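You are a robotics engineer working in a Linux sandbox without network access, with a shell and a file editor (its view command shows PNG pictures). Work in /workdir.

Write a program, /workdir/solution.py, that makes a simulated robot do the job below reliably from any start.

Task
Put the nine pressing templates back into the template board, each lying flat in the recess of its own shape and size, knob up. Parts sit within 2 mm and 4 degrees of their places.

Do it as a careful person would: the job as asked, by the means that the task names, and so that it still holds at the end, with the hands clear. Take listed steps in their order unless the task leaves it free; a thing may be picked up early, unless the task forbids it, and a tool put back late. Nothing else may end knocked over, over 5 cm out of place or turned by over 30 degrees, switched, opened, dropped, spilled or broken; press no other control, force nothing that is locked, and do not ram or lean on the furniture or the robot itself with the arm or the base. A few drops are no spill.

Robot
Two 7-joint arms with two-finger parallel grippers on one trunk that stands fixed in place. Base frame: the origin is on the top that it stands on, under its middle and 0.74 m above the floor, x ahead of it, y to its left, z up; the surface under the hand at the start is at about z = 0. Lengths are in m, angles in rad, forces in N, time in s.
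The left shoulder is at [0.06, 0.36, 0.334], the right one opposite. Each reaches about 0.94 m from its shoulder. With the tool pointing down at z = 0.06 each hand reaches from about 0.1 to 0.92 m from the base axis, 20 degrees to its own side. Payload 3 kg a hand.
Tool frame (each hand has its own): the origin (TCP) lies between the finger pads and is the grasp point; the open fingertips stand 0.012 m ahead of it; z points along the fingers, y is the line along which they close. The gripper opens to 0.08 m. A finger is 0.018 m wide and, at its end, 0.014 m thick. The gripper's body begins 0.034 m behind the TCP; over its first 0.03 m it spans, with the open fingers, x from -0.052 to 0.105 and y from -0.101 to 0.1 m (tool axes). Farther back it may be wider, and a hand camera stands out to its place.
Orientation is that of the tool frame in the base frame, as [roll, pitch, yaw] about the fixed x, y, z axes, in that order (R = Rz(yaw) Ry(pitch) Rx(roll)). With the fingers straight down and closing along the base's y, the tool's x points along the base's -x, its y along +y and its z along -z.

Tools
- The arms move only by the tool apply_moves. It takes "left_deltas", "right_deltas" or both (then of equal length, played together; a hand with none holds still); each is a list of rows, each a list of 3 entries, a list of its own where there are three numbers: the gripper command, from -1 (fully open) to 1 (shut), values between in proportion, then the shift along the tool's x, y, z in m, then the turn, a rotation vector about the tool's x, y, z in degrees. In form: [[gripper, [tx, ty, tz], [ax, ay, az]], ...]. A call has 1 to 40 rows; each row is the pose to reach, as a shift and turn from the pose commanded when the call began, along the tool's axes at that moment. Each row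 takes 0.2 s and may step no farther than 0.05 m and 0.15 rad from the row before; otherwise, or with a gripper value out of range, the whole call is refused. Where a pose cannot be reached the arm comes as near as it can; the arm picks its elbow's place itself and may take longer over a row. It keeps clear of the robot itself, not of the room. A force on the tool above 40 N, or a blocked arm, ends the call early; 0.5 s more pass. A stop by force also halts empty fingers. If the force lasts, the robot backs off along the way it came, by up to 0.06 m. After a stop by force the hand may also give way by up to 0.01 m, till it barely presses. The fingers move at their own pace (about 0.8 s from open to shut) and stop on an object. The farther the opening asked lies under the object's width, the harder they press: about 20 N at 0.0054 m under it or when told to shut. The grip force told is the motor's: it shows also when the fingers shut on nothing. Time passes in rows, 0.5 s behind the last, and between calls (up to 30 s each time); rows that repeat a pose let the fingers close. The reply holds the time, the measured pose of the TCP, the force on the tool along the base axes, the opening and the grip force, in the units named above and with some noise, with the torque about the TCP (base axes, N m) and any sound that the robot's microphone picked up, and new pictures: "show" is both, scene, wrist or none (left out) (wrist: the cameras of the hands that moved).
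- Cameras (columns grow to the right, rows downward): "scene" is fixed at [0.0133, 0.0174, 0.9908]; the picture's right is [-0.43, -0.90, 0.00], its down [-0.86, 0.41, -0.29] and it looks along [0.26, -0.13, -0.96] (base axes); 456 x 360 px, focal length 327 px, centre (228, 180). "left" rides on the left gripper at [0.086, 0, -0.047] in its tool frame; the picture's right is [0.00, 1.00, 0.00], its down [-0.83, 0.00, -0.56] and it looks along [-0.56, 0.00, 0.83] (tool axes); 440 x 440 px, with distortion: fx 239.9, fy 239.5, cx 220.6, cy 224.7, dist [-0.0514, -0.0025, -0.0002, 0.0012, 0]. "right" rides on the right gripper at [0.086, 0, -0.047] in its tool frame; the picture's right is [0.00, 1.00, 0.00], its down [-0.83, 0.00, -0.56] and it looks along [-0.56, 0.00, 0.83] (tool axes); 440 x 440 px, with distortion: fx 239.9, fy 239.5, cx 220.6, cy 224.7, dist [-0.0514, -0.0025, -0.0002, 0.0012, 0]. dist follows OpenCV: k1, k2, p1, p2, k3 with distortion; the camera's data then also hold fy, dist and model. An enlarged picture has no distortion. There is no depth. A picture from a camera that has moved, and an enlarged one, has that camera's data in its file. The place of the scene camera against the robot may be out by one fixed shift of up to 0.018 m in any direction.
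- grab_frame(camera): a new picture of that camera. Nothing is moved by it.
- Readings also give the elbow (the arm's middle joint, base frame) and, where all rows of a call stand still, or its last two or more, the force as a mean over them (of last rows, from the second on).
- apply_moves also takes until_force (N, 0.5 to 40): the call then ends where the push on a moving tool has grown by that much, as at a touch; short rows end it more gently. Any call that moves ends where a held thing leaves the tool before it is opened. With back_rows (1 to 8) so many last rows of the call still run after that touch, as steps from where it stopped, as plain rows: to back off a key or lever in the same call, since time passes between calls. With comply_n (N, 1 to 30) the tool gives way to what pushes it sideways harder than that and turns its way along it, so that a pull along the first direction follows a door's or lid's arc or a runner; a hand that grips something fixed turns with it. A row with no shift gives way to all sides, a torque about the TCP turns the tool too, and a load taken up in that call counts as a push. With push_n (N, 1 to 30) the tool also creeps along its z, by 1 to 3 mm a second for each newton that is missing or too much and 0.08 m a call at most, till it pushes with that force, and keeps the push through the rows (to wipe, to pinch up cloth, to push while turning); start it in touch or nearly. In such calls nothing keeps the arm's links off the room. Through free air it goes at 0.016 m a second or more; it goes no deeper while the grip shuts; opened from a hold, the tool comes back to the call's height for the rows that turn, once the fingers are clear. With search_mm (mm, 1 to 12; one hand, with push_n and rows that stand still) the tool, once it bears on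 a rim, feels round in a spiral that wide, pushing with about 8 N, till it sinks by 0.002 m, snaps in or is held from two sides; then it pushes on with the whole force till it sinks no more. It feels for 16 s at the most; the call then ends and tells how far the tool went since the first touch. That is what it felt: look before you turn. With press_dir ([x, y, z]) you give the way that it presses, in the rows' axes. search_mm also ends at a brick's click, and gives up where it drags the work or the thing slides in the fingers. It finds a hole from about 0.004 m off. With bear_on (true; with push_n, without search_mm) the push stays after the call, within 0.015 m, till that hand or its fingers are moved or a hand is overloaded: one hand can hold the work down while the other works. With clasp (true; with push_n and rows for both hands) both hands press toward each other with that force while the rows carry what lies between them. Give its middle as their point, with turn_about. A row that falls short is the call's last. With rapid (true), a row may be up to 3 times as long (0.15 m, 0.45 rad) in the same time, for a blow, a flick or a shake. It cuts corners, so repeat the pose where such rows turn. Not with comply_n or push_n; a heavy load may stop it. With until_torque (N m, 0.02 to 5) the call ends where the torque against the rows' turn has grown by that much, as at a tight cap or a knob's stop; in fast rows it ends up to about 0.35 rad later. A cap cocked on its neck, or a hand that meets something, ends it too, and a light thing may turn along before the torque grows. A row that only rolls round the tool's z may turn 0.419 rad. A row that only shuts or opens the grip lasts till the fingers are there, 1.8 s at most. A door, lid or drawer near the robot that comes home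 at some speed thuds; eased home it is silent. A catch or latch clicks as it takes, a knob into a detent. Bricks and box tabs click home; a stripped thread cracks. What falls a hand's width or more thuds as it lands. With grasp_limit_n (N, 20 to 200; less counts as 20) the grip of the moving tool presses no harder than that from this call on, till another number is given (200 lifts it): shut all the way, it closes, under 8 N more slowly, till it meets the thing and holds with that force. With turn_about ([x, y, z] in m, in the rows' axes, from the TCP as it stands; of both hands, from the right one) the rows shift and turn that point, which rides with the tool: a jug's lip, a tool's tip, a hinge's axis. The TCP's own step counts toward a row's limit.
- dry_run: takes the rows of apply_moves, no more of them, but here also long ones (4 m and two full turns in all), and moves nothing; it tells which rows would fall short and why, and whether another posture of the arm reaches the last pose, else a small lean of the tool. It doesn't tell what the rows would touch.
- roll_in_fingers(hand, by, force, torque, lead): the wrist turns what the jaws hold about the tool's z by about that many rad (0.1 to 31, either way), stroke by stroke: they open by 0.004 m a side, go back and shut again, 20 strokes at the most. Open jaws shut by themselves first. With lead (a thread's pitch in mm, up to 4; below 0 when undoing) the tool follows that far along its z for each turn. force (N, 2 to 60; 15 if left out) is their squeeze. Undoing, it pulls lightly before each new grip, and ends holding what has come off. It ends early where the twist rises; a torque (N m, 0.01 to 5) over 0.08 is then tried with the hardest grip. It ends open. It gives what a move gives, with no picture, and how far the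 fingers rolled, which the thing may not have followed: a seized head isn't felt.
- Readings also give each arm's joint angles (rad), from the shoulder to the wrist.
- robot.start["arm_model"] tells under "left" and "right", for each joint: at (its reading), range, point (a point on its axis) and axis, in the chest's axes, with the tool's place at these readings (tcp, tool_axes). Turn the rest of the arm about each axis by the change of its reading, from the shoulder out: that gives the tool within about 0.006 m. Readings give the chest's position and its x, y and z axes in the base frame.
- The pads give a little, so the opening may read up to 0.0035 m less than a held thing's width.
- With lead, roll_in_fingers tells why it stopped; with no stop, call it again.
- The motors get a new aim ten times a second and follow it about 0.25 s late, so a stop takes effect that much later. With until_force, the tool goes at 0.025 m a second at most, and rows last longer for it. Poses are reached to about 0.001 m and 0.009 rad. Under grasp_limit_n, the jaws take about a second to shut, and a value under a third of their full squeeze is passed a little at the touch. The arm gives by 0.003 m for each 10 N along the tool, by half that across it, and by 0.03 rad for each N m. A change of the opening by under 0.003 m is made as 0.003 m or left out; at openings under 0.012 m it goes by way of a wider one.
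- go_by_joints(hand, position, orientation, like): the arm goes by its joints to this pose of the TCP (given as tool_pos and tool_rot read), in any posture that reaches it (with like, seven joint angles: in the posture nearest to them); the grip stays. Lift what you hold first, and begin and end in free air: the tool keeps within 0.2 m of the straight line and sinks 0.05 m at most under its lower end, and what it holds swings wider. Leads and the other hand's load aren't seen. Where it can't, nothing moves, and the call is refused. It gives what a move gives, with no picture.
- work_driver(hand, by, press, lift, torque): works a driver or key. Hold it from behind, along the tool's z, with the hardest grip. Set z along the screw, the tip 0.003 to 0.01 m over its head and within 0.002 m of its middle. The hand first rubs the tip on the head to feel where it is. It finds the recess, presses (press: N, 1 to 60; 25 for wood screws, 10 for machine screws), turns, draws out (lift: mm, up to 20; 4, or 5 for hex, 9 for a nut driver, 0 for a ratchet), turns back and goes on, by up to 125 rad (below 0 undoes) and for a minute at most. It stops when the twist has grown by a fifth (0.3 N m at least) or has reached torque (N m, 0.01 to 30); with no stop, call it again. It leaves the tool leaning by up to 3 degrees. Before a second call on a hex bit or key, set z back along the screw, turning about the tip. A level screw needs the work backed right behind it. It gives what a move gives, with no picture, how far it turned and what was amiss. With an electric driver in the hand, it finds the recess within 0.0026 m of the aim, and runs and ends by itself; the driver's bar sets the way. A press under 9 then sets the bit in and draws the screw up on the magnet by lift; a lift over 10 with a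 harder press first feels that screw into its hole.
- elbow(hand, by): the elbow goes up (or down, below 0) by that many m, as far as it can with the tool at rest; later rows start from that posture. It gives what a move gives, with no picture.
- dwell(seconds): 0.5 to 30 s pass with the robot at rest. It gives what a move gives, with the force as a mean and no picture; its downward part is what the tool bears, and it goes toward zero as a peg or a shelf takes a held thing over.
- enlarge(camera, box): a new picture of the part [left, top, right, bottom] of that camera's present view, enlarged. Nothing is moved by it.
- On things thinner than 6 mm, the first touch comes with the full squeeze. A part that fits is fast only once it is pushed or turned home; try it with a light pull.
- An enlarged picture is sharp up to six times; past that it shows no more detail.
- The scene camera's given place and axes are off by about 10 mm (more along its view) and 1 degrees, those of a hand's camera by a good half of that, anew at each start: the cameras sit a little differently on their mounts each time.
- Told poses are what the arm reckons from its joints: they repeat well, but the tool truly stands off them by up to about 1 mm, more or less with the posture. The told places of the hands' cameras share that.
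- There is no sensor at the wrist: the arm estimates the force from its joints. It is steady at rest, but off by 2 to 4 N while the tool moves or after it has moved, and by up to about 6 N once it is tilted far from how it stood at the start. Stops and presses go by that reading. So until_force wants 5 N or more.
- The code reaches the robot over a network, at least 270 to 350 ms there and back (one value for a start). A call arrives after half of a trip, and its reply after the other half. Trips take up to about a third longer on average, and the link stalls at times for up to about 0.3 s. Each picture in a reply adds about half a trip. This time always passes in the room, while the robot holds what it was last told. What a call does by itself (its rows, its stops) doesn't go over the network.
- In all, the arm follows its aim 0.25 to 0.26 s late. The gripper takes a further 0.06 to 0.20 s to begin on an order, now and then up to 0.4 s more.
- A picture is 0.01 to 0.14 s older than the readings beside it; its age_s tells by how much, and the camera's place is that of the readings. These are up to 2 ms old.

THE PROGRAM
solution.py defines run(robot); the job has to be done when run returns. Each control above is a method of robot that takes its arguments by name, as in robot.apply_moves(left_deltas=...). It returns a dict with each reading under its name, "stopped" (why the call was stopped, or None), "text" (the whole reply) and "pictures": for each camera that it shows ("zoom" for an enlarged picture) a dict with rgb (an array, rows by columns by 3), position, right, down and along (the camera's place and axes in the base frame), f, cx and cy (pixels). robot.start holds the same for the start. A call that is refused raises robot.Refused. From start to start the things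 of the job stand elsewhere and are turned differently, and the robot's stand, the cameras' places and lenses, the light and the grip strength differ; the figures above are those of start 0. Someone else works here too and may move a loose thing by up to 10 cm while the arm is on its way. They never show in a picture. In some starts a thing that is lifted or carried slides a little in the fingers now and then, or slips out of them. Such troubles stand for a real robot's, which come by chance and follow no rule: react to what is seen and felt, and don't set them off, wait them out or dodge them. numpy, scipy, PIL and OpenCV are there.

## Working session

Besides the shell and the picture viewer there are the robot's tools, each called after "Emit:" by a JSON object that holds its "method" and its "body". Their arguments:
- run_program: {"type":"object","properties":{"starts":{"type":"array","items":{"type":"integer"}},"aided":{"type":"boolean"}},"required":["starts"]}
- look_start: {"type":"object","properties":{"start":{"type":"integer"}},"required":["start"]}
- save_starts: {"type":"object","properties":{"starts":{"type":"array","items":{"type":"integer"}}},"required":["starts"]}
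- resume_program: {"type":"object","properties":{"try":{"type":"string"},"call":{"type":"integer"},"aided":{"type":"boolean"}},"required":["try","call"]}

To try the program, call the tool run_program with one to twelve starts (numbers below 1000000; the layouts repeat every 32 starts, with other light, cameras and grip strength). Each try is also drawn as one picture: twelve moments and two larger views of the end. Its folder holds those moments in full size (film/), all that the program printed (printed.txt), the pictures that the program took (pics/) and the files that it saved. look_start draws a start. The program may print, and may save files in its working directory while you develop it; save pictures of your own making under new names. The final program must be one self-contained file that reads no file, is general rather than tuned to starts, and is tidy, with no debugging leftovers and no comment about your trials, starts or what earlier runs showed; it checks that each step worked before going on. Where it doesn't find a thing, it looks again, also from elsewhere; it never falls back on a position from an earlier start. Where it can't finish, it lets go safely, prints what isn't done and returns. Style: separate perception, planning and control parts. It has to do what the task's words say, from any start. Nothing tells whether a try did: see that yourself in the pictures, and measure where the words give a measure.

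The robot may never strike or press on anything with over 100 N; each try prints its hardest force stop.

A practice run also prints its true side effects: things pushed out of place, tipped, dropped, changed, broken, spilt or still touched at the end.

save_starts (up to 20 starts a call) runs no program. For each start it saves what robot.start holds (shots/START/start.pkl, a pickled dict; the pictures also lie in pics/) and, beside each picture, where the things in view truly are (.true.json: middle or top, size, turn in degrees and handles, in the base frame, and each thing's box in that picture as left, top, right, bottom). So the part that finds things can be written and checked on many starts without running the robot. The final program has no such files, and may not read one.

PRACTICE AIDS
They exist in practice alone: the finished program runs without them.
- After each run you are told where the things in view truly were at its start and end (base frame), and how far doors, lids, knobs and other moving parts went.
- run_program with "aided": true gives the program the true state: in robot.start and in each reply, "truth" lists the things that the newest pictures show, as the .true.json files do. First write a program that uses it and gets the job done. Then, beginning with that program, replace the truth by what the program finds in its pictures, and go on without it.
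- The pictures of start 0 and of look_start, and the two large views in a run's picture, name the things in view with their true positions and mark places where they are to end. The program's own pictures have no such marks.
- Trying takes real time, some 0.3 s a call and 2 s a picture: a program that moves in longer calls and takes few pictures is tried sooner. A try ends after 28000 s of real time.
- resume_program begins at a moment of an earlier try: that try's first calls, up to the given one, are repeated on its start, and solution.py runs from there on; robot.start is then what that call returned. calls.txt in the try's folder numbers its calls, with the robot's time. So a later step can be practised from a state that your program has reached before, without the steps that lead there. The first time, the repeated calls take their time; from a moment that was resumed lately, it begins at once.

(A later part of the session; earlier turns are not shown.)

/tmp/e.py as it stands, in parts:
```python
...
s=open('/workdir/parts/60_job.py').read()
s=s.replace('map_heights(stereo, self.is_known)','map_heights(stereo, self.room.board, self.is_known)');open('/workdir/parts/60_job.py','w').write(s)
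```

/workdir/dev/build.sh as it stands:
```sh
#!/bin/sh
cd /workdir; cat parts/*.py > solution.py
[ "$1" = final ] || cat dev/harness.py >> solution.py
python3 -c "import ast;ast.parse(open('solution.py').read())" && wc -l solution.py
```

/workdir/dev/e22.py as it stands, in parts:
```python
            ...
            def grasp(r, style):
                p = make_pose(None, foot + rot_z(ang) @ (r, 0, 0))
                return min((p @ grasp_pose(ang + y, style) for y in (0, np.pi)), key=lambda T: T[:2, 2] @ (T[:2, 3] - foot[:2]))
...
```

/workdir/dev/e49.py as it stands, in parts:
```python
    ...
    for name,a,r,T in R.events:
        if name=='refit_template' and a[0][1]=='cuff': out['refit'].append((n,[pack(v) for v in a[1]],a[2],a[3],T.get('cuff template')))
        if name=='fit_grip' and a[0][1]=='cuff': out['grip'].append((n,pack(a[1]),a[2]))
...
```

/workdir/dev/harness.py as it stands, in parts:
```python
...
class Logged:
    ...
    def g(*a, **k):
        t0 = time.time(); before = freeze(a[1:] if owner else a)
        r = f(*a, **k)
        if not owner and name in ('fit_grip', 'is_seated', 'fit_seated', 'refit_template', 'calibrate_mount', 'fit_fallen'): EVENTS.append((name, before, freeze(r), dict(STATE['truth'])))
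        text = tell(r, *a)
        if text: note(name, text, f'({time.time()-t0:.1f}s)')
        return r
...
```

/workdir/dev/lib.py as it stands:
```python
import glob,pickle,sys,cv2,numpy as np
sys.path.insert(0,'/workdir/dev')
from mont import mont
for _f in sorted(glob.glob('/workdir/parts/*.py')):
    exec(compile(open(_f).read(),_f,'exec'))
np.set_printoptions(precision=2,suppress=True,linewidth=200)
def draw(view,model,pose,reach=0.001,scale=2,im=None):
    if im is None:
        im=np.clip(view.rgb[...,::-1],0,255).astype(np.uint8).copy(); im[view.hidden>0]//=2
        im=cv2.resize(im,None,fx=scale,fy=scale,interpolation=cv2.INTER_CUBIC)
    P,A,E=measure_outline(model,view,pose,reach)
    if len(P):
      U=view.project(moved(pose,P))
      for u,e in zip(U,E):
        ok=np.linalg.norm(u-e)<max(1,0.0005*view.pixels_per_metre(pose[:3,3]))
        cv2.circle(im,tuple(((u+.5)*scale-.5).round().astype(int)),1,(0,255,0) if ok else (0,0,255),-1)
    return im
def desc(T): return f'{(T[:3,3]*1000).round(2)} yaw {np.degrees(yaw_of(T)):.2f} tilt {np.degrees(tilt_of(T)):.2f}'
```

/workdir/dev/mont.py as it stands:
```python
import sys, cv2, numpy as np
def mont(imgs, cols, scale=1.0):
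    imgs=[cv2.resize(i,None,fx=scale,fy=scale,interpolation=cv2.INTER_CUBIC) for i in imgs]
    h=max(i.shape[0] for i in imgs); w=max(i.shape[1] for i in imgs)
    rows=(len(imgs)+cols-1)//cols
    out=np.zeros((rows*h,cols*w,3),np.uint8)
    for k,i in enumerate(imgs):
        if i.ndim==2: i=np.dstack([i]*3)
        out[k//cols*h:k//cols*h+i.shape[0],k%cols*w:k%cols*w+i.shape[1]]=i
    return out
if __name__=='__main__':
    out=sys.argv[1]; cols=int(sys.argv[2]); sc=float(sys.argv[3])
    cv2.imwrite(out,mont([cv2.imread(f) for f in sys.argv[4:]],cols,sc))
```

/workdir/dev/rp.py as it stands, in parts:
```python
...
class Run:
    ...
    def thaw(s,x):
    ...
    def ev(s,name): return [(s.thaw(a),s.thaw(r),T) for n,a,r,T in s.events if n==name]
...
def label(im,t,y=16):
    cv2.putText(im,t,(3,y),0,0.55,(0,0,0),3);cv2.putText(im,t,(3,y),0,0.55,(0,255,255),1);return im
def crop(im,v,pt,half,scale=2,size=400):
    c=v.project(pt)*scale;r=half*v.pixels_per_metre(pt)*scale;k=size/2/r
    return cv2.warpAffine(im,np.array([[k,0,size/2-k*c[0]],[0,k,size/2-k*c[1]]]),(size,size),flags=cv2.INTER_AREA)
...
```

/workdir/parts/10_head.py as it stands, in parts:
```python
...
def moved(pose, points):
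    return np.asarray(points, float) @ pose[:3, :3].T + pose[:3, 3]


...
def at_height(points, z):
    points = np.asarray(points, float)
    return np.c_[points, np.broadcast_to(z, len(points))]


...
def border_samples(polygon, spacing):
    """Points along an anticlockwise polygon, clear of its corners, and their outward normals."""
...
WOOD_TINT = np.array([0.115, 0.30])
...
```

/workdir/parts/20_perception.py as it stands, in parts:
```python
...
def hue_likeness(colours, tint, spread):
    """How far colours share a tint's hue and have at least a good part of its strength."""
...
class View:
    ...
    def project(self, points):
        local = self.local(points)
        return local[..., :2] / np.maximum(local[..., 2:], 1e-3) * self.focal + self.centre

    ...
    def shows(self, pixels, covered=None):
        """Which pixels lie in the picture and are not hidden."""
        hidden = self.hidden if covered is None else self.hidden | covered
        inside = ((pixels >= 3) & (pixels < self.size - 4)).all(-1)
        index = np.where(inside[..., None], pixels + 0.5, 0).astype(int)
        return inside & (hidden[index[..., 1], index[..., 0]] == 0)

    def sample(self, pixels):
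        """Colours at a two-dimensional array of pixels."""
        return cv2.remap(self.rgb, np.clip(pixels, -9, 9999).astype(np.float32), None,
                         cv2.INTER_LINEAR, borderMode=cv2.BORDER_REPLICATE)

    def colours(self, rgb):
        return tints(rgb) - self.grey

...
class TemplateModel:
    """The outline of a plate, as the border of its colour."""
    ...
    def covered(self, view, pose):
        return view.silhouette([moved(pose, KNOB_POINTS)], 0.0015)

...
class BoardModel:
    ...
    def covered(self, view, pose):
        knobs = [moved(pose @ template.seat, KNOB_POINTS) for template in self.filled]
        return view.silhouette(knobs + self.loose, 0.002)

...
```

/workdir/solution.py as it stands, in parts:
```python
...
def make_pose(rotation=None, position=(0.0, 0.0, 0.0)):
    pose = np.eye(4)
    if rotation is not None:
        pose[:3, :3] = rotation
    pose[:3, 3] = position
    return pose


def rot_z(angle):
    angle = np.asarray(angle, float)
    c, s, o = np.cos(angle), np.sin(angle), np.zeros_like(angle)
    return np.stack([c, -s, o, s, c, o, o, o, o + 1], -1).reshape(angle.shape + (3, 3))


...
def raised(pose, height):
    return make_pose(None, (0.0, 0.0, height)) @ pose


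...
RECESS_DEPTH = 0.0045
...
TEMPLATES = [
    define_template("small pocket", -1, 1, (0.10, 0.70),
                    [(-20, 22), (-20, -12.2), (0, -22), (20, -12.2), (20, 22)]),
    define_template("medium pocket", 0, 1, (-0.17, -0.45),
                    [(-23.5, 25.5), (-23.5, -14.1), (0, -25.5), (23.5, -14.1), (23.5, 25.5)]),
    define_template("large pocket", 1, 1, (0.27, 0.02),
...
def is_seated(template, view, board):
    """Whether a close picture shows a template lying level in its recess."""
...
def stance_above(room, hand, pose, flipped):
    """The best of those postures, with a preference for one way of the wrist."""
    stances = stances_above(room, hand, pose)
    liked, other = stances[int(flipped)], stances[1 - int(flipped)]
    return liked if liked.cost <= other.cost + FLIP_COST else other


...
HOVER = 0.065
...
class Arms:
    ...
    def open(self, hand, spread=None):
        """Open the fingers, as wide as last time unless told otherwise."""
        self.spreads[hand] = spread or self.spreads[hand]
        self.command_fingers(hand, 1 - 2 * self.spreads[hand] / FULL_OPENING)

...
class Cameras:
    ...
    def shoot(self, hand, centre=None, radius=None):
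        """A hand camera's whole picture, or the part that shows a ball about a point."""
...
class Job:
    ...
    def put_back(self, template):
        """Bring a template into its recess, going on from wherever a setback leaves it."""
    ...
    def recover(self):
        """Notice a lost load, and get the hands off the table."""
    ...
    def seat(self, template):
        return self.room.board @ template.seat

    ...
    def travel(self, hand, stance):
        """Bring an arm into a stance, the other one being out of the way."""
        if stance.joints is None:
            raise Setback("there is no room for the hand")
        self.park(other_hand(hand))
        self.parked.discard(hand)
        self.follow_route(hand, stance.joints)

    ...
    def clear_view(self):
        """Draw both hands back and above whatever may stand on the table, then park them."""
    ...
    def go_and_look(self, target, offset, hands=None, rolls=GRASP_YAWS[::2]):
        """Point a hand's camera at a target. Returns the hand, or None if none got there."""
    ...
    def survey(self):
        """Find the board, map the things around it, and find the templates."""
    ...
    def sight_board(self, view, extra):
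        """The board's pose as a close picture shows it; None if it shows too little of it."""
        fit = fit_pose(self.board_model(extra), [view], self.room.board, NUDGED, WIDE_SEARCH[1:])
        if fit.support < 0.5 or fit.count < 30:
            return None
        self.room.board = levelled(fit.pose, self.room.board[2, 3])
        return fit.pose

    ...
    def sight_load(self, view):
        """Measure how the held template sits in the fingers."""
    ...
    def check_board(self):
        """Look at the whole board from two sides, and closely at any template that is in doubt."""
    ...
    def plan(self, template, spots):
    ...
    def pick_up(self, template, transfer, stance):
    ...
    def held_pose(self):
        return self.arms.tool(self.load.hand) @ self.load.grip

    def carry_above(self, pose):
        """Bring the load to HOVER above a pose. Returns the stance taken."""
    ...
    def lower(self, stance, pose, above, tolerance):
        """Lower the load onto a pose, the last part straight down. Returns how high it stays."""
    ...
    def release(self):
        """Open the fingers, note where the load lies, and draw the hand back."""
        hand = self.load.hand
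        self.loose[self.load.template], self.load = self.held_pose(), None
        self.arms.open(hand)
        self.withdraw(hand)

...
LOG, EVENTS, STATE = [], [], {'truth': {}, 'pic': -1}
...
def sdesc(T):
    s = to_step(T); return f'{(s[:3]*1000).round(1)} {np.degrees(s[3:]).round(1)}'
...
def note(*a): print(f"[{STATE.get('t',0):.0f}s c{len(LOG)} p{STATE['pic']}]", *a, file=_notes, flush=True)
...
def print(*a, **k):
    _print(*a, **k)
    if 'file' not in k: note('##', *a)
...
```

```bash
cd /workdir && cat dev/rp.py; cat dev/e47.py; grep -h "is_seated cuff\|fit_seated cuff" runs/0[12]*/notes.txt | grep -v " 26.\] y\S* t0" | cut -c1-170 | tail -40
```

```text
from lib import *
TN={t.name:t for t in TEMPLATES}
class Run:
    def __init__(s,n):
        n,_,k=str(n).partition("_");s.dir=glob.glob(f"/workdir/runs/{int(n):03d}_start{k or chr(42)}")[0];d=pickle.load(open(s.dir+'/log.pkl','rb'));s.log,s.events,s.pics,s.start=d['log'],d['events'],d['pics'],d['start']
    def view(s,i):
        p,png,a=s.pics[i];v=View(dict(p,rgb=cv2.imdecode(png,1)),*a);v.id=i;return v
    def thaw(s,x):
        if isinstance(x,tuple) and x and isinstance(x[0],str):
            if x[0]=='view':
                v=s.view(x[1]);v.pose,v.grey=x[2],x[3];v.hidden=np.unpackbits(x[4])[:v.hidden.size].reshape(v.hidden.shape);return v
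            if x[0]=='template': return TN[x[1]]
            if x[0]=='fit': return Fit(*x[1:])
            if x[0]=='grid': return Grid(*x[1:])
        if isinstance(x,(list,tuple)): return [s.thaw(v) for v in x]
        return x
    def ev(s,name): return [(s.thaw(a),s.thaw(r),T) for n,a,r,T in s.events if n==name]
def sdesc(T):
    s=to_step(T); return f'{(s[:3]*1000).round(1)} {np.degrees(s[3:]).round(1)}'
def label(im,t,y=16):
    cv2.putText(im,t,(3,y),0,0.55,(0,0,0),3);cv2.putText(im,t,(3,y),0,0.55,(0,255,255),1);return im
def crop(im,v,pt,half,scale=2,size=400):
    c=v.project(pt)*scale;r=half*v.pixels_per_metre(pt)*scale;k=size/2/r
    return cv2.warpAffine(im,np.array([[k,0,size/2-k*c[0]],[0,k,size/2-k*c[1]]]),(size,size),flags=cv2.INTER_AREA)
def hmap(H,T=None,k=5):
    im=cv2.applyColorMap(np.clip(H/0.28*255,0,255).astype(np.uint8),cv2.COLORMAP_TURBO);im[H==0]=200
    im=cv2.resize(im,None,fx=k,fy=k,interpolation=cv2.INTER_NEAREST)
    for n,t in (T or {}).items():
        c=np.array([[1,1],[1,-1],[-1,-1],[-1,1]])*np.array(t['size'][:2])/2@rot_z(np.radians(t['yaw']))[:2,:2].T+t['centre'][:2]
        cv2.polylines(im,[((ROOM_GRID.index(c)[:,::-1]+.5)*k).astype(int)],True,(0,0,0))
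    return np.ascontiguousarray(im[::-1,::-1])[k*15:-k*15,k*15:-k*5]
from rp import *
ims=[];R=Run(sys.argv[1]);ids=list(map(int,sys.argv[2:]))
for (t,v,g),f,_ in R.ev('fit_grip'):
    if v.id in ids:
        im=draw(v,TemplateModel(t),f.pose,0.001,scale=2)
        for (vv,seated,loose),r,T in R.ev('sight_board'):
            if vv.id==v.id: im=draw(v,BoardModel(seated,loose),r,0.002,scale=2,im=im)
        print(v.id,sdesc(g@make_pose(FINGERS_DOWN)),'->',sdesc(inverse(v.tool)@f.pose@make_pose(FINGERS_DOWN)),'normal in tool',(inverse(v.tool)@f.pose)[:3,2])
        ims.append(label(cv2.resize(im,(640,640)),f'{v.id}'))
cv2.imwrite('../view/a.png',mont(ims,3))
[130s c73 p22] is_seated cuff False sup 0.93 n107 [ 0.7 -1.6 -1. ] [-0.8  0.2  0.2] TRUE [ 354. -315.   12.] y-165.0 t0 (0.0s)
[989s c611 p108] is_seated cuff False sup 0.57 n149 [-0.4  0.5 -1.8] [-1.2  0.1  0.1] TRUE [ 354. -315.   12.] y-165.0 t0 (0.0s)
[1015s c625 p112] is_seated cuff True sup 0.63 n163 [ 0.2  0.7 -1.3] [-0.6 -0.1  0.2] TRUE [ 354. -315.   12.] y-165.0 t0 (0.0s)
[1035s c637 p116] is_seated cuff True sup 0.60 n155 [ 0.1  1.  -1.2] [-0.  -0.2  0. ] TRUE [ 354. -315.   12.] y-165.0 t0 (0.0s)
[302s c168 p40] is_seated cuff False sup 0.50 n58 [ 0.6  0.2 -0.2] [0. 0. 0.] tilt 1.2 TRUE [ 316. -154.   29.] y-90.0 t4 (0.0s)
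[315s c173 p42] is_seated cuff False sup 0.45 n54 [ 0.6 -0.1  0.1] [0.  0.  0.2] tilt 2.9 TRUE [ 316. -154.   29.] y-90.0 t4 (0.0s)
[355s c202 p46] is_seated cuff False sup 0.21 n26 [-0.5 -0.   0. ] [-0.  0.  0.] tilt 1.0 TRUE [ 317. -156.   28.] y-89.0 t9 (0.0s)
[420s c232 p55] is_seated cuff False sup 0.14 n17 [-0.4  0.2  0. ] [-0.   0.  -0.5] tilt 0.9 TRUE [ 317. -156.   28.] y-89.0 t9 (0.0s)
[399s c247 p50] is_seated cuff True sup 0.73 n88 [-0.7 -0.7  0.1] [-0.  -0.  -0.2] tilt 1.6 TRUE [274. -18.  29.] y-86.0 t4 (0.1s)
[934s c571 p99] fit_seated cuff None TRUE [270. -20.  29.] y-87.0 t4 (0.0s)
[938s c574 p100] is_seated cuff False sup 0.27 n32 [-0.1 -0.   0.1] [ 0.  -0.   0.6] tilt 1.8 TRUE [270. -20.  29.] y-87.0 t4 (0.0s)
[944s c578 p101] is_seated cuff False sup 0.40 n48 [-0.7  0.1  0. ] [ 0.  -0.   0.5] tilt 0.6 TRUE [270. -20.  29.] y-87.0 t4 (0.0s)
```

```bash
cd /workdir && cat > dev/cuff_test.py <<'E'

# leave the cuff leaning on purpose, record what the checks say, then let the job recover
def _cuff_test(job):
    job.clear_view(); job.survey()
    cuff = [t for t in TEMPLATES if t.is_black][0]
    rng = np.random.default_rng(int(abs(job.room.board[0, 3]) * 1e5))
    def truly():
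        t = STATE['truth']['cuff template']; return t['centre'][2] < 0.0265 and t['centre'][2] > 0.02 and not t.get('tilt')
    job.put_back(cuff)
    for k in range(5):
        if cuff not in job.seated: note('CYCLE not seated'); job.put_back(cuff); continue
        try:
            job.check_board()
            job.seated.discard(cuff); job.loose[cuff] = job.seat(cuff)
            tr = job.plan(cuff, [])
            st = stance_above(job.room, tr.hand, job.loose[cuff] @ tr.grasp.tool, tr.flipped)
            job.arms.open(tr.hand, tr.grasp.opening); job.travel(tr.hand, st)
            job.pick_up(cuff, tr, st)
            a, r = rng.uniform(0, 6.28), rng.uniform(0.0018, 0.003)
            off = make_pose(rot_z(rng.uniform(-0.04, 0.04)), (r * np.cos(a), r * np.sin(a), 0))
            st = job.carry_above(job.seat(cuff))
            view = job.cameras.shoot(tr.hand, raised(job.held_pose(), -HOVER / 2)[:3, 3], 0.085)
            job.sight_load(view); board = job.sight_board(view, [(cuff, job.held_pose())])
            note('CYCLE', k, 'offset', sdesc(off))
            job.lower(st, board @ cuff.seat @ off, RECESS_DEPTH + 0.004, tolerance=0.0004)
            job.release()
            held = job.loose[cuff]
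            def look(hand):
                view = job.cameras.shoot(hand, job.seat(cuff)[:3, 3], 0.085)
                board = job.sight_board(view, [(cuff, held)])
                is_seated(cuff, view, job.room.board if board is None else board)
            job.loose.pop(cuff); job.seated.discard(cuff)
            look(tr.hand)
            job.loose[cuff] = held
            for side in (-1, 1):
                hand = job.go_and_look(job.seat(cuff)[:3, 3], (-0.06, 0.06 * side, 0.14))
                if hand: job.loose.pop(cuff); look(hand); job.loose[cuff] = held
            job.loose.pop(cuff); job.seated.add(cuff)
            job.check_board()
            note('CYCLE check says', cuff in job.seated, 'truly', truly())
            if cuff in job.seated and not truly():
                note('CYCLE FALSE POSITIVE'); job.seated.discard(cuff); job.loose[cuff] = job.seat(cuff)
                tr = job.plan(cuff, [])
                st = stance_above(job.room, tr.hand, job.loose[cuff] @ tr.grasp.tool, tr.flipped)
                job.arms.open(tr.hand, tr.grasp.opening); job.travel(tr.hand, st); job.pick_up(cuff, tr, st)
        except Setback as e:
            print('cycle', e); job.recover()
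        if cuff not in job.seated: job.put_back(cuff)
        note('CYCLE end', cuff in job.seated, 'truly', truly())
Job.run = _cuff_test
E
sh dev/build.sh; cat dev/cuff_test.py >> solution.py
```

```text
2658 solution.py
```

Emit:
{"method": "run_program", "body": {"starts": [215,2002,18,197,2,11], "aided": true}}

```text
start 215: the program ran to its end; ended at 689 s after 416 calls; force stops 0; side effects: none; picture: runs/029_start215/film.png
truly, at the start (base frame, m): template board middle [0.392, -0.244, 0.01], turned -89.0 degrees; cuff template middle [0.475, -0.497, 0.012], turned 83.0 degrees; placket template middle [0.358, -0.004, 0.012], turned -52.0 degrees; flap template middle [0.172, 0.039, 0.012], turned 149.0 degrees; red collar template middle [0.303, -0.471, 0.012], turned 103.0 degrees; round pocket template middle [0.498, 0.032, 0.012], turned 106.0 degrees; green collar template middle [0.231, -0.185, 0.012], turned 84.0 degrees; small pocket template middle [0.222, -0.351, 0.012], turned -20.0 degrees; medium pocket template middle [0.074, -0.176, 0.012], turned -150.0 degrees; large pocket template middle [0.224, -0.473, 0.012], turned -107.0 degrees; brass punch middle [0.498, -0.6, 0.038], turned -90.0 degrees; black die middle [0.446, -0.6, 0.024], turned -90.0 degrees; black punch middle [0.498, -0.65, 0.038], turned -90.0 degrees; template leaflet middle [0.638, -0.233, 0.133], turned -91.0 degrees; brass die middle [0.446, -0.65, 0.024], turned -90.0 degrees; punch block middle [0.472, -0.625, 0.012], turned -90.0 degrees
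truly, at the end (base frame, m): template board middle [0.392, -0.244, 0.01], turned -89.0 degrees; cuff template middle [0.317, -0.157, 0.026], turned -89.0 degrees; placket template middle [0.358, -0.004, 0.012], turned -52.0 degrees; flap template middle [0.172, 0.039, 0.012], turned 149.0 degrees; red collar template middle [0.303, -0.471, 0.012], turned 103.0 degrees; round pocket template middle [0.498, 0.032, 0.012], turned 106.0 degrees; green collar template middle [0.231, -0.185, 0.012], turned 84.0 degrees; small pocket template middle [0.222, -0.351, 0.012], turned -20.0 degrees; medium pocket template middle [0.074, -0.176, 0.012], turned -150.0 degrees; large pocket template middle [0.224, -0.473, 0.012], turned -107.0 degrees; brass punch middle [0.498, -0.6, 0.038], turned -90.0 degrees; black die middle [0.446, -0.6, 0.024], turned -90.0 degrees; black punch middle [0.498, -0.65, 0.038], turned -90.0 degrees; brass die middle [0.446, -0.65, 0.024], turned -90.0 degrees; punch block middle [0.472, -0.625, 0.012], turned -90.0 degrees
cuff: in its recess
cuff: it doesn't lie where it was seen before
cuff: in its recess
cuff: in its recess
cuff: in its recess
Not done: small pocket, medium pocket, large pocket, red collar, round pocket, green collar, placket, flap

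start 2002: the program ran to its end; ended at 1383 s after 793 calls; force stops 0; side effects: none; picture: runs/029_start2002/film.png
truly, at the start (base frame, m): template board middle [0.4, -0.161, 0.01], turned -87.0 degrees; cuff template middle [0.191, -0.297, 0.012], turned 82.0 degrees; placket template middle [0.116, -0.104, 0.012], turned 107.0 degrees; flap template middle [0.223, -0.007, 0.012], turned -114.0 degrees; red collar template middle [0.356, -0.422, 0.012], turned 147.0 degrees; round pocket template middle [0.204, 0.179, 0.012], turned 122.0 degrees; green collar template middle [0.377, 0.129, 0.012], turned 47.0 degrees; small pocket template middle [0.439, -0.366, 0.012], turned 7.0 degrees; medium pocket template middle [0.172, 0.094, 0.012], turned 11.0 degrees; large pocket template middle [0.167, -0.209, 0.012], turned 105.0 degrees; brass punch middle [0.498, -0.5, 0.038], turned -90.0 degrees; template leaflet middle [0.641, -0.115, 0.133], turned -90.0 degrees; black die middle [0.446, -0.5, 0.024], turned -90.0 degrees; black punch middle [0.498, -0.55, 0.038], turned -90.0 degrees; punch block middle [0.472, -0.525, 0.012], turned -90.0 degrees; brass die middle [0.446, -0.55, 0.024], turned -90.0 degrees
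truly, at the end (base frame, m): template board middle [0.4, -0.161, 0.01], turned -88.0 degrees; cuff template middle [0.323, -0.077, 0.026], turned -87.0 degrees; placket template middle [0.116, -0.104, 0.012], turned 107.0 degrees; flap template middle [0.223, -0.007, 0.012], turned -114.0 degrees; red collar template middle [0.356, -0.422, 0.012], turned 147.0 degrees; round pocket template middle [0.204, 0.179, 0.012], turned 122.0 degrees; green collar template middle [0.377, 0.129, 0.012], turned 47.0 degrees; small pocket template middle [0.439, -0.366, 0.012], turned 7.0 degrees; medium pocket template middle [0.172, 0.094, 0.012], turned 11.0 degrees; large pocket template middle [0.167, -0.209, 0.012], turned 105.0 degrees; black punch middle [0.498, -0.55, 0.038], turned -90.0 degrees; brass punch middle [0.498, -0.5, 0.038], turned -90.0 degrees; brass die middle [0.446, -0.55, 0.024], turned -90.0 degrees; black die middle [0.446, -0.5, 0.024], turned -90.0 degrees; punch block middle [0.472, -0.525, 0.012], turned -90.0 degrees; slug pan middle [0.345, -0.614, 0.007], turned -96.0 degrees
cuff: in its recess
cuff: it doesn't lie where it was seen before
cuff: it doesn't lie where it was seen before
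cuff: in its recess
cuff: there is no room for the hand
cuff: in its recess
cuff: it isn't seen where it was
on the way to a viewpoint: no route was found
on the way to a viewpoint: no route was found
on the way to a viewpoint: no route was found
on the way to a viewpoint: no route was found
cuff: it doesn't lie where it was seen before
cuff: it isn't seen where it was
cuff: it doesn't lie where it was seen before
cuff: it doesn't lie where it was seen before
cuff: it isn't seen where it was
cuff: in its recess
Not done: small pocket, medium pocket, large pocket, red collar, round pocket, green collar, placket, flap

start 18: the program ran to its end; ended at 614 s after 368 calls; force stops 0; side effects: none; picture: runs/029_start18/film.png
truly, at the start (base frame, m): template board middle [0.4, -0.161, 0.01], turned -87.0 degrees; cuff template middle [0.191, -0.297, 0.012], turned 82.0 degrees; placket template middle [0.116, -0.104, 0.012], turned 107.0 degrees; flap template middle [0.223, -0.007, 0.012], turned -114.0 degrees; red collar template middle [0.356, -0.422, 0.012], turned 147.0 degrees; round pocket template middle [0.204, 0.179, 0.012], turned 122.0 degrees; green collar template middle [0.377, 0.129, 0.012], turned 47.0 degrees; small pocket template middle [0.439, -0.366, 0.012], turned 7.0 degrees; medium pocket template middle [0.172, 0.094, 0.012], turned 11.0 degrees; large pocket template middle [0.167, -0.209, 0.012], turned 105.0 degrees; template leaflet middle [0.641, -0.115, 0.133], turned -90.0 degrees; brass punch middle [0.498, -0.5, 0.038], turned -90.0 degrees; black die middle [0.446, -0.5, 0.024], turned -90.0 degrees; black punch middle [0.498, -0.55, 0.038], turned -90.0 degrees; punch block middle [0.472, -0.525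, 0.012], turned -90.0 degrees; brass die middle [0.446, -0.55, 0.024], turned -90.0 degrees
truly, at the end (base frame, m): template board middle [0.4, -0.161, 0.01], turned -87.0 degrees; cuff template middle [0.322, -0.077, 0.026], turned -87.0 degrees; placket template middle [0.116, -0.104, 0.012], turned 107.0 degrees; flap template middle [0.223, -0.007, 0.012], turned -114.0 degrees; red collar template middle [0.356, -0.422, 0.012], turned 147.0 degrees; round pocket template middle [0.204, 0.179, 0.012], turned 122.0 degrees; green collar template middle [0.377, 0.129, 0.012], turned 47.0 degrees; small pocket template middle [0.439, -0.366, 0.012], turned 7.0 degrees; medium pocket template middle [0.172, 0.094, 0.012], turned 11.0 degrees; large pocket template middle [0.167, -0.209, 0.012], turned 105.0 degrees; black punch middle [0.498, -0.55, 0.038], turned -90.0 degrees; brass punch middle [0.498, -0.5, 0.038], turned -90.0 degrees; brass die middle [0.446, -0.55, 0.024], turned -90.0 degrees; black die middle [0.446, -0.5, 0.024], turned -90.0 degrees; punch block middle [0.472, -0.525, 0.012], turned -90.0 degrees; slug pan middle [0.345, -0.614, 0.007], turned -96.0 degrees
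cuff: in its recess
cuff: it isn't seen where it was
cuff: in its recess
Not done: small pocket, medium pocket, large pocket, red collar, round pocket, green collar, placket, flap

start 197: the program ran to its end; ended at 849 s after 499 calls; force stops 0; side effects: none; picture: runs/029_start197/film.png
truly, at the start (base frame, m): template board middle [0.35, -0.098, 0.01], turned -87.0 degrees; cuff template middle [0.365, -0.297, 0.012], turned -20.0 degrees; placket template middle [0.149, -0.22, 0.012], turned 88.0 degrees; flap template middle [0.16, -0.017, 0.012], turned -172.0 degrees; red collar template middle [0.074, -0.099, 0.012], turned -41.0 degrees; round pocket template middle [0.514, 0.137, 0.012], turned 179.0 degrees; green collar template middle [0.15, 0.06, 0.012], turned -160.0 degrees; small pocket template middle [0.44, -0.377, 0.012], turned -146.0 degrees; medium pocket template middle [0.175, 0.156, 0.012], turned 28.0 degrees; large pocket template middle [0.204, -0.352, 0.012], turned -11.0 degrees; cone cup middle [0.412, 0.227, 0.007], turned -90.0 degrees; template leaflet middle [0.594, -0.129, 0.133], turned -90.0 degrees; brass punch middle [0.448, -0.5, 0.038], turned -90.0 degrees; cone cup middle [0.412, 0.315, 0.007], turned -90.0 degrees; black die middle [0.396, -0.5, 0.024], turned -90.0 degrees; black punch middle [0.448, -0.55, 0.038], turned -90.0 degrees
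truly, at the end (base frame, m): template board middle [0.35, -0.098, 0.01], turned -87.0 degrees; cuff template middle [0.271, -0.014, 0.026], turned -86.0 degrees; placket template middle [0.149, -0.22, 0.012], turned 88.0 degrees; flap template middle [0.16, -0.017, 0.012], turned -172.0 degrees; red collar template middle [0.074, -0.099, 0.012], turned -41.0 degrees; round pocket template middle [0.514, 0.137, 0.012], turned 179.0 degrees; green collar template middle [0.15, 0.06, 0.012], turned -160.0 degrees; small pocket template middle [0.44, -0.377, 0.012], turned -146.0 degrees; medium pocket template middle [0.175, 0.156, 0.012], turned 28.0 degrees; large pocket template middle [0.204, -0.352, 0.012], turned -11.0 degrees; black punch middle [0.448, -0.55, 0.038], turned -90.0 degrees; brass punch middle [0.448, -0.5, 0.038], turned -90.0 degrees; brass die middle [0.396, -0.55, 0.024], turned -90.0 degrees; cone stand leaflet middle [0.586, 0.46, 0.133], turned -90.0 degrees; black die middle [0.396, -0.5, 0.024], turned -90.0 degrees; punch block middle [0.422, -0.525, 0.012], turned -90.0 degrees
cuff: the fingers are empty
cuff: it has left the fingers
cuff: in its recess
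cycle the fingers are empty
cuff: it has left the fingers
cuff: in its recess
cuff: in its recess
cuff: in its recess
cuff: it isn't seen where it was
cuff: it doesn't lie where it was seen before
cuff: it doesn't lie where it was seen before
cuff: it doesn't lie where it was seen before
cuff: it doesn't lie where it was seen before
cuff: it doesn't lie where it was seen before
cuff: the fingers didn't close on it
cuff: it doesn't lie where it was seen before
cuff: in its recess
Not done: small pocket, medium pocket, large pocket, red collar, round pocket, green collar, placket, flap

start 2: the program ran to its end; ended at 675 s after 419 calls; force stops 0; side effects: none; picture: runs/029_start2/film.png
truly, at the start (base frame, m): template board middle [0.396, -0.097, 0.01], turned -88.0 degrees; cuff template middle [0.502, -0.395, 0.012], turned -111.0 degrees; placket template middle [0.204, -0.109, 0.012], turned 88.0 degrees; flap template middle [0.159, 0.155, 0.012], turned -101.0 degrees; red collar template middle [0.325, -0.351, 0.012], turned -127.0 degrees; round pocket template middle [0.343, 0.098, 0.012], turned 129.0 degrees; green collar template middle [0.091, -0.101, 0.012], turned -162.0 degrees; small pocket template middle [0.239, -0.287, 0.012], turned 75.0 degrees; medium pocket template middle [0.183, 0.066, 0.012], turned -131.0 degrees; large pocket template middle [0.1, -0.218, 0.012], turned 67.0 degrees; template leaflet middle [0.641, -0.115, 0.133], turned -90.0 degrees; brass punch middle [0.498, -0.5, 0.038], turned -90.0 degrees; black die middle [0.446, -0.5, 0.024], turned -90.0 degrees; black punch middle [0.498, -0.55, 0.038], turned -90.0 degrees; brass die middle [0.446, -0.55, 0.024], turned -90.0 degrees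; punch block middle [0.472, -0.525, 0.012], turned -90.0 degrees
truly, at the end (base frame, m): template board middle [0.397, -0.097, 0.01], turned -88.0 degrees; cuff template middle [0.32, -0.012, 0.026], turned -88.0 degrees; placket template middle [0.204, -0.109, 0.012], turned 88.0 degrees; flap template middle [0.159, 0.155, 0.012], turned -101.0 degrees; red collar template middle [0.325, -0.351, 0.012], turned -127.0 degrees; round pocket template middle [0.343, 0.098, 0.012], turned 129.0 degrees; green collar template middle [0.091, -0.101, 0.012], turned -162.0 degrees; small pocket template middle [0.239, -0.287, 0.012], turned 75.0 degrees; medium pocket template middle [0.183, 0.066, 0.012], turned -131.0 degrees; large pocket template middle [0.1, -0.218, 0.012], turned 67.0 degrees; black punch middle [0.498, -0.55, 0.038], turned -90.0 degrees; brass punch middle [0.498, -0.5, 0.038], turned -90.0 degrees; brass die middle [0.446, -0.55, 0.024], turned -90.0 degrees; black die middle [0.446, -0.5, 0.024], turned -90.0 degrees; punch block middle [0.472, -0.525, 0.012], turned -90.0 degrees; slug pan middle [0.345, -0.614, 0.007], turned -96.0 degrees
cuff: the move was stopped: stopped (right hand): the held thing left the tool; the commanded pose is now the measured one
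cuff: it has left the fingers
cuff: in its recess
cuff: it stayed 6.9 mm above its seat
cuff: in its recess
cuff: in its recess
cuff: in its recess
Not done: small pocket, medium pocket, large pocket, red collar, round pocket, green collar, placket, flap

start 11: the program ran to its end; ended at 683 s after 418 calls; force stops 0; side effects: none; picture: runs/029_start11/film.png
truly, at the start (base frame, m): template board middle [0.396, -0.117, 0.01], turned -91.0 degrees; cuff template middle [0.362, -0.363, 0.012], turned 14.0 degrees; placket template middle [0.122, -0.15, 0.012], turned 159.0 degrees; flap template middle [0.209, 0.141, 0.012], turned 127.0 degrees; red collar template middle [0.211, -0.346, 0.012], turned -47.0 degrees; round pocket template middle [0.488, 0.107, 0.012], turned 12.0 degrees; green collar template middle [0.208, -0.107, 0.012], turned -74.0 degrees; small pocket template middle [0.563, -0.356, 0.012], turned -144.0 degrees; medium pocket template middle [0.366, 0.102, 0.012], turned 177.0 degrees; large pocket template middle [0.136, 0.011, 0.012], turned -118.0 degrees; brass punch middle [0.498, -0.5, 0.038], turned -90.0 degrees; template leaflet middle [0.638, -0.087, 0.133], turned -90.0 degrees; black punch middle [0.498, -0.55, 0.038], turned -90.0 degrees; black die middle [0.446, -0.5, 0.024], turned -90.0 degrees; brass die middle [0.446, -0.55, 0.024], turned -90.0 degrees; punch block middle [0.472, -0.525, 0.012], turned -90.0 degrees
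truly, at the end (base frame, m): template board middle [0.396, -0.118, 0.01], turned -91.0 degrees; cuff template middle [0.324, -0.028, 0.026], turned -91.0 degrees; placket template middle [0.122, -0.15, 0.012], turned 159.0 degrees; flap template middle [0.209, 0.141, 0.012], turned 127.0 degrees; round pocket template middle [0.488, 0.107, 0.012], turned 12.0 degrees; green collar template middle [0.208, -0.107, 0.012], turned -74.0 degrees; small pocket template middle [0.563, -0.356, 0.012], turned -144.0 degrees; medium pocket template middle [0.366, 0.102, 0.012], turned 177.0 degrees; large pocket template middle [0.136, 0.011, 0.012], turned -118.0 degrees; black punch middle [0.498, -0.55, 0.038], turned -90.0 degrees; brass punch middle [0.498, -0.5, 0.038], turned -90.0 degrees; brass die middle [0.446, -0.55, 0.024], turned -90.0 degrees; black die middle [0.446, -0.5, 0.024], turned -90.0 degrees; punch block middle [0.472, -0.525, 0.012], turned -90.0 degrees; slug pan middle [0.345, -0.614, 0.007], turned -96.0 degrees; cone stand base middle [0.404, 0.46, 0.024], turned -90.0 degrees
cuff: in its recess
cuff: in its recess
cuff: it doesn't lie where it was seen before
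cuff: in its recess
cuff: in its recess
Not done: small pocket, medium pocket, large pocket, red collar, round pocket, green collar, placket, flap
```

```bash
cd /workdir && grep -H CYCLE runs/029_start*/notes.txt | grep -v offset | sed 's/runs.029_start//; s/.notes.txt//' | cut -c1-80 | awk '{printf "%s | ", $0; if (NR%2==0) print ""}'; echo; grep -H "is_seated cuff\|fit_seated cuff" runs/029*/notes.txt | grep -v " 26.\] y\S* t0" | grep -v "False\|None" | sed 's/runs.029_start//; s/.notes.txt//' | cut -c1-170; echo; grep -H "is_seated cuff\|fit_seated cuff" runs/029*/notes.txt | grep  " 26.\] y\S* t0" | grep -c "False\|None"; grep -H "is_seated cuff\|fit_seated cuff" runs/029*/notes.txt | grep -c " 26.\] y\S* t0";  grep -H "is_seated cuff\|fit_seated cuff" runs/029*/notes.txt | grep -vc " 26.\] y\S* t0"
```

```text
11:[240s c146 p37] CYCLE check says True truly True | 11:[240s c146 p37] CYCLE end True truly True | 
11:[316s c193 p48] CYCLE check says True truly False | 11:[316s c193 p48] CYCLE FALSE POSITIVE | 
11:[348s c212 p51] CYCLE end True truly True | 11:[422s c258 p61] CYCLE check says True truly True | 
11:[422s c258 p61] CYCLE end True truly True | 11:[502s c308 p73] CYCLE check says False truly False | 
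11:[560s c340 p80] CYCLE end True truly True | 11:[633s c390 p92] CYCLE check says False truly False | 
11:[676s c416 p97] CYCLE end True truly True | 18:[252s c147 p35] CYCLE check says True truly True | 
18:[252s c147 p35] CYCLE end True truly True | 18:[315s c187 p44] CYCLE check says True truly True | 
18:[315s c187 p44] CYCLE end True truly True | 18:[378s c228 p53] CYCLE check says True truly True | 
18:[378s c228 p53] CYCLE end True truly True | 18:[440s c268 p62] CYCLE check says True truly True | 
18:[440s c268 p62] CYCLE end True truly True | 18:[524s c320 p75] CYCLE check says False truly False | 
18:[611s c367 p87] CYCLE end True truly True | 197:[333s c194 p42] CYCLE end True truly True | 
197:[406s c240 p52] CYCLE check says True truly True | 197:[406s c240 p52] CYCLE end True truly True | 
197:[483s c291 p65] CYCLE check says False truly False | 197:[522s c315 p70] CYCLE end True truly True | 
197:[601s c367 p83] CYCLE check says False truly False | 197:[644s c393 p88] CYCLE end True truly True | 
197:[711s c438 p99] CYCLE check says False truly False | 197:[846s c498 p119] CYCLE end True truly True | 
2:[273s c163 p40] CYCLE check says True truly True | 2:[273s c163 p40] CYCLE end True truly True | 
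2:[344s c210 p51] CYCLE check says False truly False | 2:[395s c243 p56] CYCLE end True truly True | 
2:[472s c292 p68] CYCLE check says False truly False | 2:[509s c314 p73] CYCLE end True truly True | 
2:[573s c354 p82] CYCLE check says True truly True | 2:[573s c354 p82] CYCLE end True truly True | 
2:[641s c398 p92] CYCLE check says True truly False | 2:[641s c398 p92] CYCLE FALSE POSITIVE | 
2:[671s c418 p95] CYCLE end True truly True | 2002:[246s c148 p35] CYCLE check says True truly True | 
2002:[246s c148 p35] CYCLE end True truly True | 2002:[312s c190 p45] CYCLE check says True truly True | 
2002:[312s c190 p45] CYCLE end True truly True | 2002:[390s c241 p58] CYCLE check says False truly False | 
2002:[444s c272 p65] CYCLE end True truly True | 2002:[502s c310 p74] CYCLE check says True truly False | 
2002:[502s c310 p74] CYCLE FALSE POSITIVE | 2002:[560s c347 p79] CYCLE end True truly True | 
2002:[635s c396 p92] CYCLE check says False truly False | 2002:[1379s c792 p202] CYCLE end True truly True | 
215:[243s c146 p38] CYCLE check says False truly False | 215:[299s c176 p45] CYCLE end True truly True | 
215:[366s c219 p55] CYCLE check says True truly True | 215:[366s c219 p55] CYCLE end True truly True | 
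215:[447s c271 p68] CYCLE check says False truly False | 215:[493s c298 p73] CYCLE end True truly True | 
215:[559s c341 p83] CYCLE check says True truly True | 215:[559s c341 p83] CYCLE end True truly True | 
215:[640s c392 p96] CYCLE check says False truly False | 215:[682s c414 p100] CYCLE end True truly True | 

11:[296s c180 p44] is_seated cuff True sup 0.62 n73 [-0.1 -0.9 -0.2] [-0.   0.  -0.3] tilt 2.1 TRUE [323. -29.  29.] y-92.0 t9 (0.0s)
11:[316s c193 p48] is_seated cuff True sup 0.63 n74 [-0.1 -0.9 -0.3] [-0.   0.  -0.3] tilt 2.4 TRUE [323. -29.  29.] y-92.0 t9 (0.0s)
2:[621s c385 p88] is_seated cuff True sup 0.72 n84 [ 0.7 -1.1  0.4] [ 0.2 -0.  -0. ] tilt 0.9 TRUE [317. -13.  30.] y-88.0 t3 (0.0s)
2:[626s c389 p89] is_seated cuff True sup 0.69 n81 [ 0.1 -1.1  0.5] [ 0.1  0.  -0.5] tilt 0.7 TRUE [317. -13.  30.] y-88.0 t3 (0.0s)
2:[641s c398 p92] is_seated cuff True sup 0.75 n87 [ 0.7 -1.2  0.4] [ 0.1 -0.   0. ] tilt 0.7 TRUE [317. -13.  30.] y-88.0 t3 (0.0s)
2002:[502s c310 p74] fit_seated cuff sup 0.67 n173 [-0.1 -1.4  0.6] [-0.  -0.   0.1] TRUE [322. -79.  29.] y-87.0 t4 (0.0s)

8
113
101
```

```bash
cd /workdir/dev && cat lib.py | head -50; cat > e60.py <<'E'
from rp import *
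ims=[]
for rn,ids in (('29_11',None),('29_2',None),('29_2002',None)):
    R=Run(rn)
    k=0
    for (t,v,b),r,T in R.ev('is_seated'):
        tr=T['cuff template']; good=0.02<tr['centre'][2]<0.0265 and not tr.get('tilt')
        if r and (not good or k<1):
            k+=good
            seat=b@t.seat
            im=draw(v,TemplateModel(t,sunk=True),seat,0.001,scale=2)
            ims.append(label(crop(im,v,seat[:3,3],0.05,2,480),f'{rn} {v.id} good={good} t{tr.get("tilt")}'))
print(len(ims),v.rgb.shape)
cv2.imwrite('../view/a.png',mont(ims,3))
E
python3 e60.py
```

```text
import glob,pickle,sys,cv2,numpy as np
sys.path.insert(0,'/workdir/dev')
from mont import mont
for _f in sorted(glob.glob('/workdir/parts/*.py')):
    exec(compile(open(_f).read(),_f,'exec'))
np.set_printoptions(precision=2,suppress=True,linewidth=200)
def draw(view,model,pose,reach=0.001,scale=2,im=None):
    if im is None:
        im=np.clip(view.rgb[...,::-1],0,255).astype(np.uint8).copy(); im[view.hidden>0]//=2
        im=cv2.resize(im,None,fx=scale,fy=scale,interpolation=cv2.INTER_CUBIC)
    P,A,E=measure_outline(model,view,pose,reach)
    if len(P):
      U=view.project(moved(pose,P))
      for u,e in zip(U,E):
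        ok=np.linalg.norm(u-e)<max(1,0.0005*view.pixels_per_metre(pose[:3,3]))
        cv2.circle(im,tuple(((u+.5)*scale-.5).round().astype(int)),1,(0,255,0) if ok else (0,0,255),-1)
    return im
def desc(T): return f'{(T[:3,3]*1000).round(2)} yaw {np.degrees(yaw_of(T)):.2f} tilt {np.degrees(tilt_of(T)):.2f}'
8 (440, 440, 3)
```

View /workdir/view/a.png

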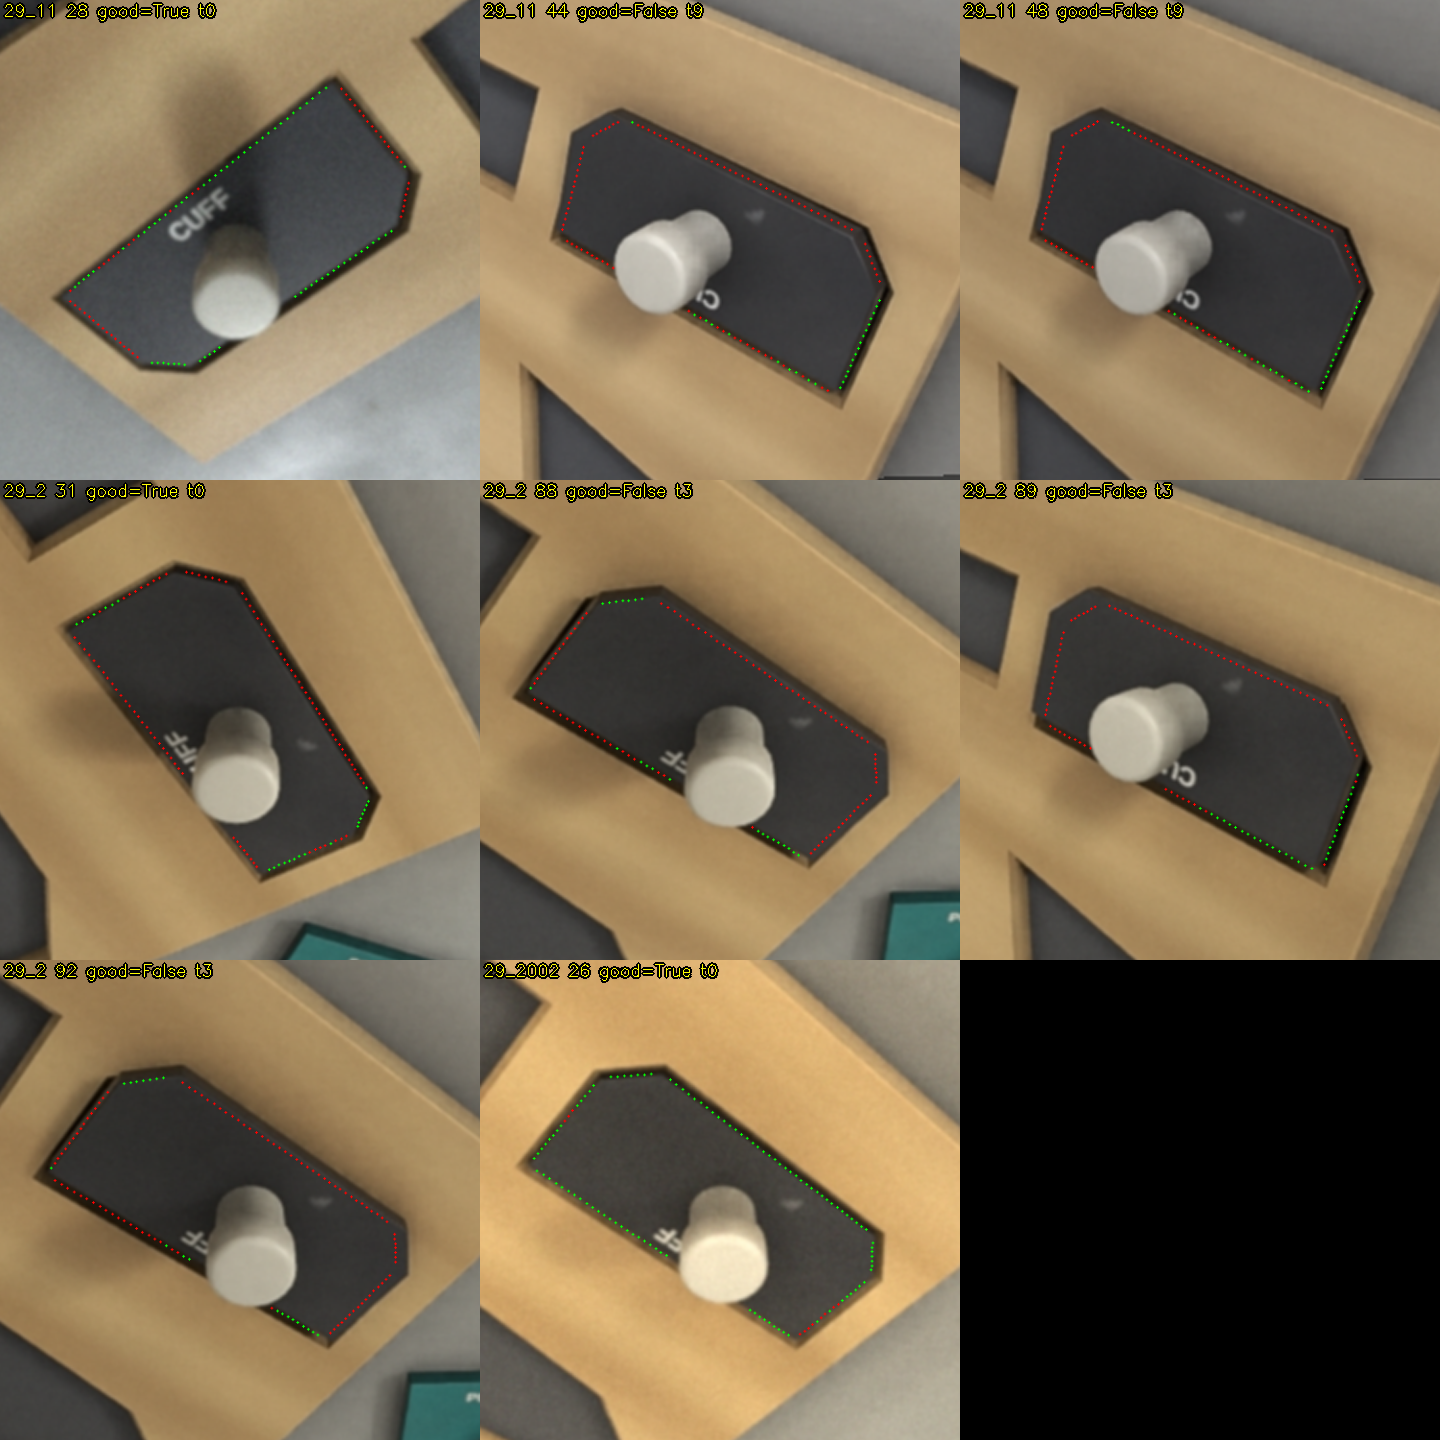

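```bash
cd /workdir/dev && cat > e61.py <<'E'
from rp import *
import os
def rim(t,v,b,d):
    seat=b@t.seat
    P,N=border_samples(t.outline,0.0015)
    px=v.project(moved(seat,at_height(P+d*N,RECESS_DEPTH)))
    px=px[v.shows(px,TemplateModel(t).covered(v,seat))]
    c=v.colours(v.sample(px[None])[0])
    wood=np.percentile(c[:,2],60)
    return (hue_likeness(c,WOOD_TINT,0.2)<0.3).mean(), (c[:,2]<wood-0.6).mean(), ((hue_likeness(c,WOOD_TINT,0.2)<0.3)&(c[:,2]<wood-0.3)).mean()
S=[]
for d in sorted(glob.glob('/workdir/runs/02[3-9]_start*/log.pkl')):
    n=d.split('/')[3]; rn=n[:3]+'_'+n[9:]; R=Run(rn)
    for n,a,r,T in R.events:
        if n in('is_seated','fit_seated') and a[0][1]=='cuff':
            t,v,b=R.thaw(a); tr=T['cuff template']; good=0.02<tr['centre'][2]<0.0265 and not tr.get('tilt')
            if n=='fit_seated' and len(v)<2: continue
            S.append((rn,n,good,bool(r),tr.get('tilt'),t,v,b,np.array(tr['centre'])))
print(len(S))
pickle.dump([(s[0],s[1],s[2],s[3],s[4],[(v.id,v.pose,v.grey) for v in (s[6] if isinstance(s[6],list) else [s[6]])],s[7],s[8]) for s in S],open('/tmp/cuffS.pkl','wb'))
for d in (0.002,0.0025,0.003):
    for kind in ('is_seated','fit_seated'):
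        G=[];B=[]
        for rn,n,good,r,tilt,t,v,b,c in S:
            if n!=kind: continue
            x=np.max([rim(t,w,b,d) for w in (v if isinstance(v,list) else [v])],0)
            (G if good else B).append((x,r))
        print(d,kind,len(G),len(B))
        for k in (1,2):
            print('  good',np.percentile([g[0][k] for g in G],[50,90,95,99,100]),'bad',np.percentile([g[0][k] for g in B],[0,5,10,25,50]),'FP',np.array([g[0][k] for g in B if g[1]]))
E
python3 e61.py
```

```text
315
0.002 is_seated 122 92
  good [0.   0.   0.02 0.18 0.32] bad [0. 0. 0. 0. 0.] FP [0.   0.   0.   0.01 0.   0.  ]
  good [0. 0. 0. 0. 0.] bad [0.   0.   0.   0.1  0.15] FP [0.13 0.12 0.11 0.14 0.   0.11]
0.002 fit_seated 84 17
  good [0.   0.   0.27 0.41 0.46] bad [0. 0. 0. 0. 0.] FP [0.05]
  good [0.   0.   0.   0.01 0.05] bad [0.05 0.07 0.08 0.09 0.15] FP [0.18]
0.0025 is_seated 122 92
  good [0. 0. 0. 0. 0.] bad [0.   0.   0.   0.08 0.13] FP [0.05 0.04 0.04 0.11 0.41 0.07]
  good [0. 0. 0. 0. 0.] bad [0.   0.   0.   0.03 0.16] FP [0.18 0.03 0.02 0.   0.19 0.  ]
0.0025 fit_seated 84 17
  good [0.   0.   0.   0.33 0.34] bad [0.   0.   0.   0.   0.02] FP [0.02]
  good [0. 0. 0. 0. 0.] bad [0.   0.   0.03 0.08 0.17] FP [0.18]
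0.003 is_seated 122 92
  good [0. 0. 0. 0. 0.] bad [0.   0.   0.   0.03 0.12] FP [0.12 0.02 0.02 0.   0.19 0.  ]
  good [0. 0. 0. 0. 0.] bad [0.   0.   0.   0.   0.13] FP [0.17 0.   0.   0.   0.18 0.  ]
0.003 fit_seated 84 17
  good [0.   0.   0.   0.05 0.09] bad [0.   0.   0.   0.   0.05] FP [0.]
  good [0. 0. 0. 0. 0.] bad [0.   0.   0.   0.   0.13] FP [0.17]
```

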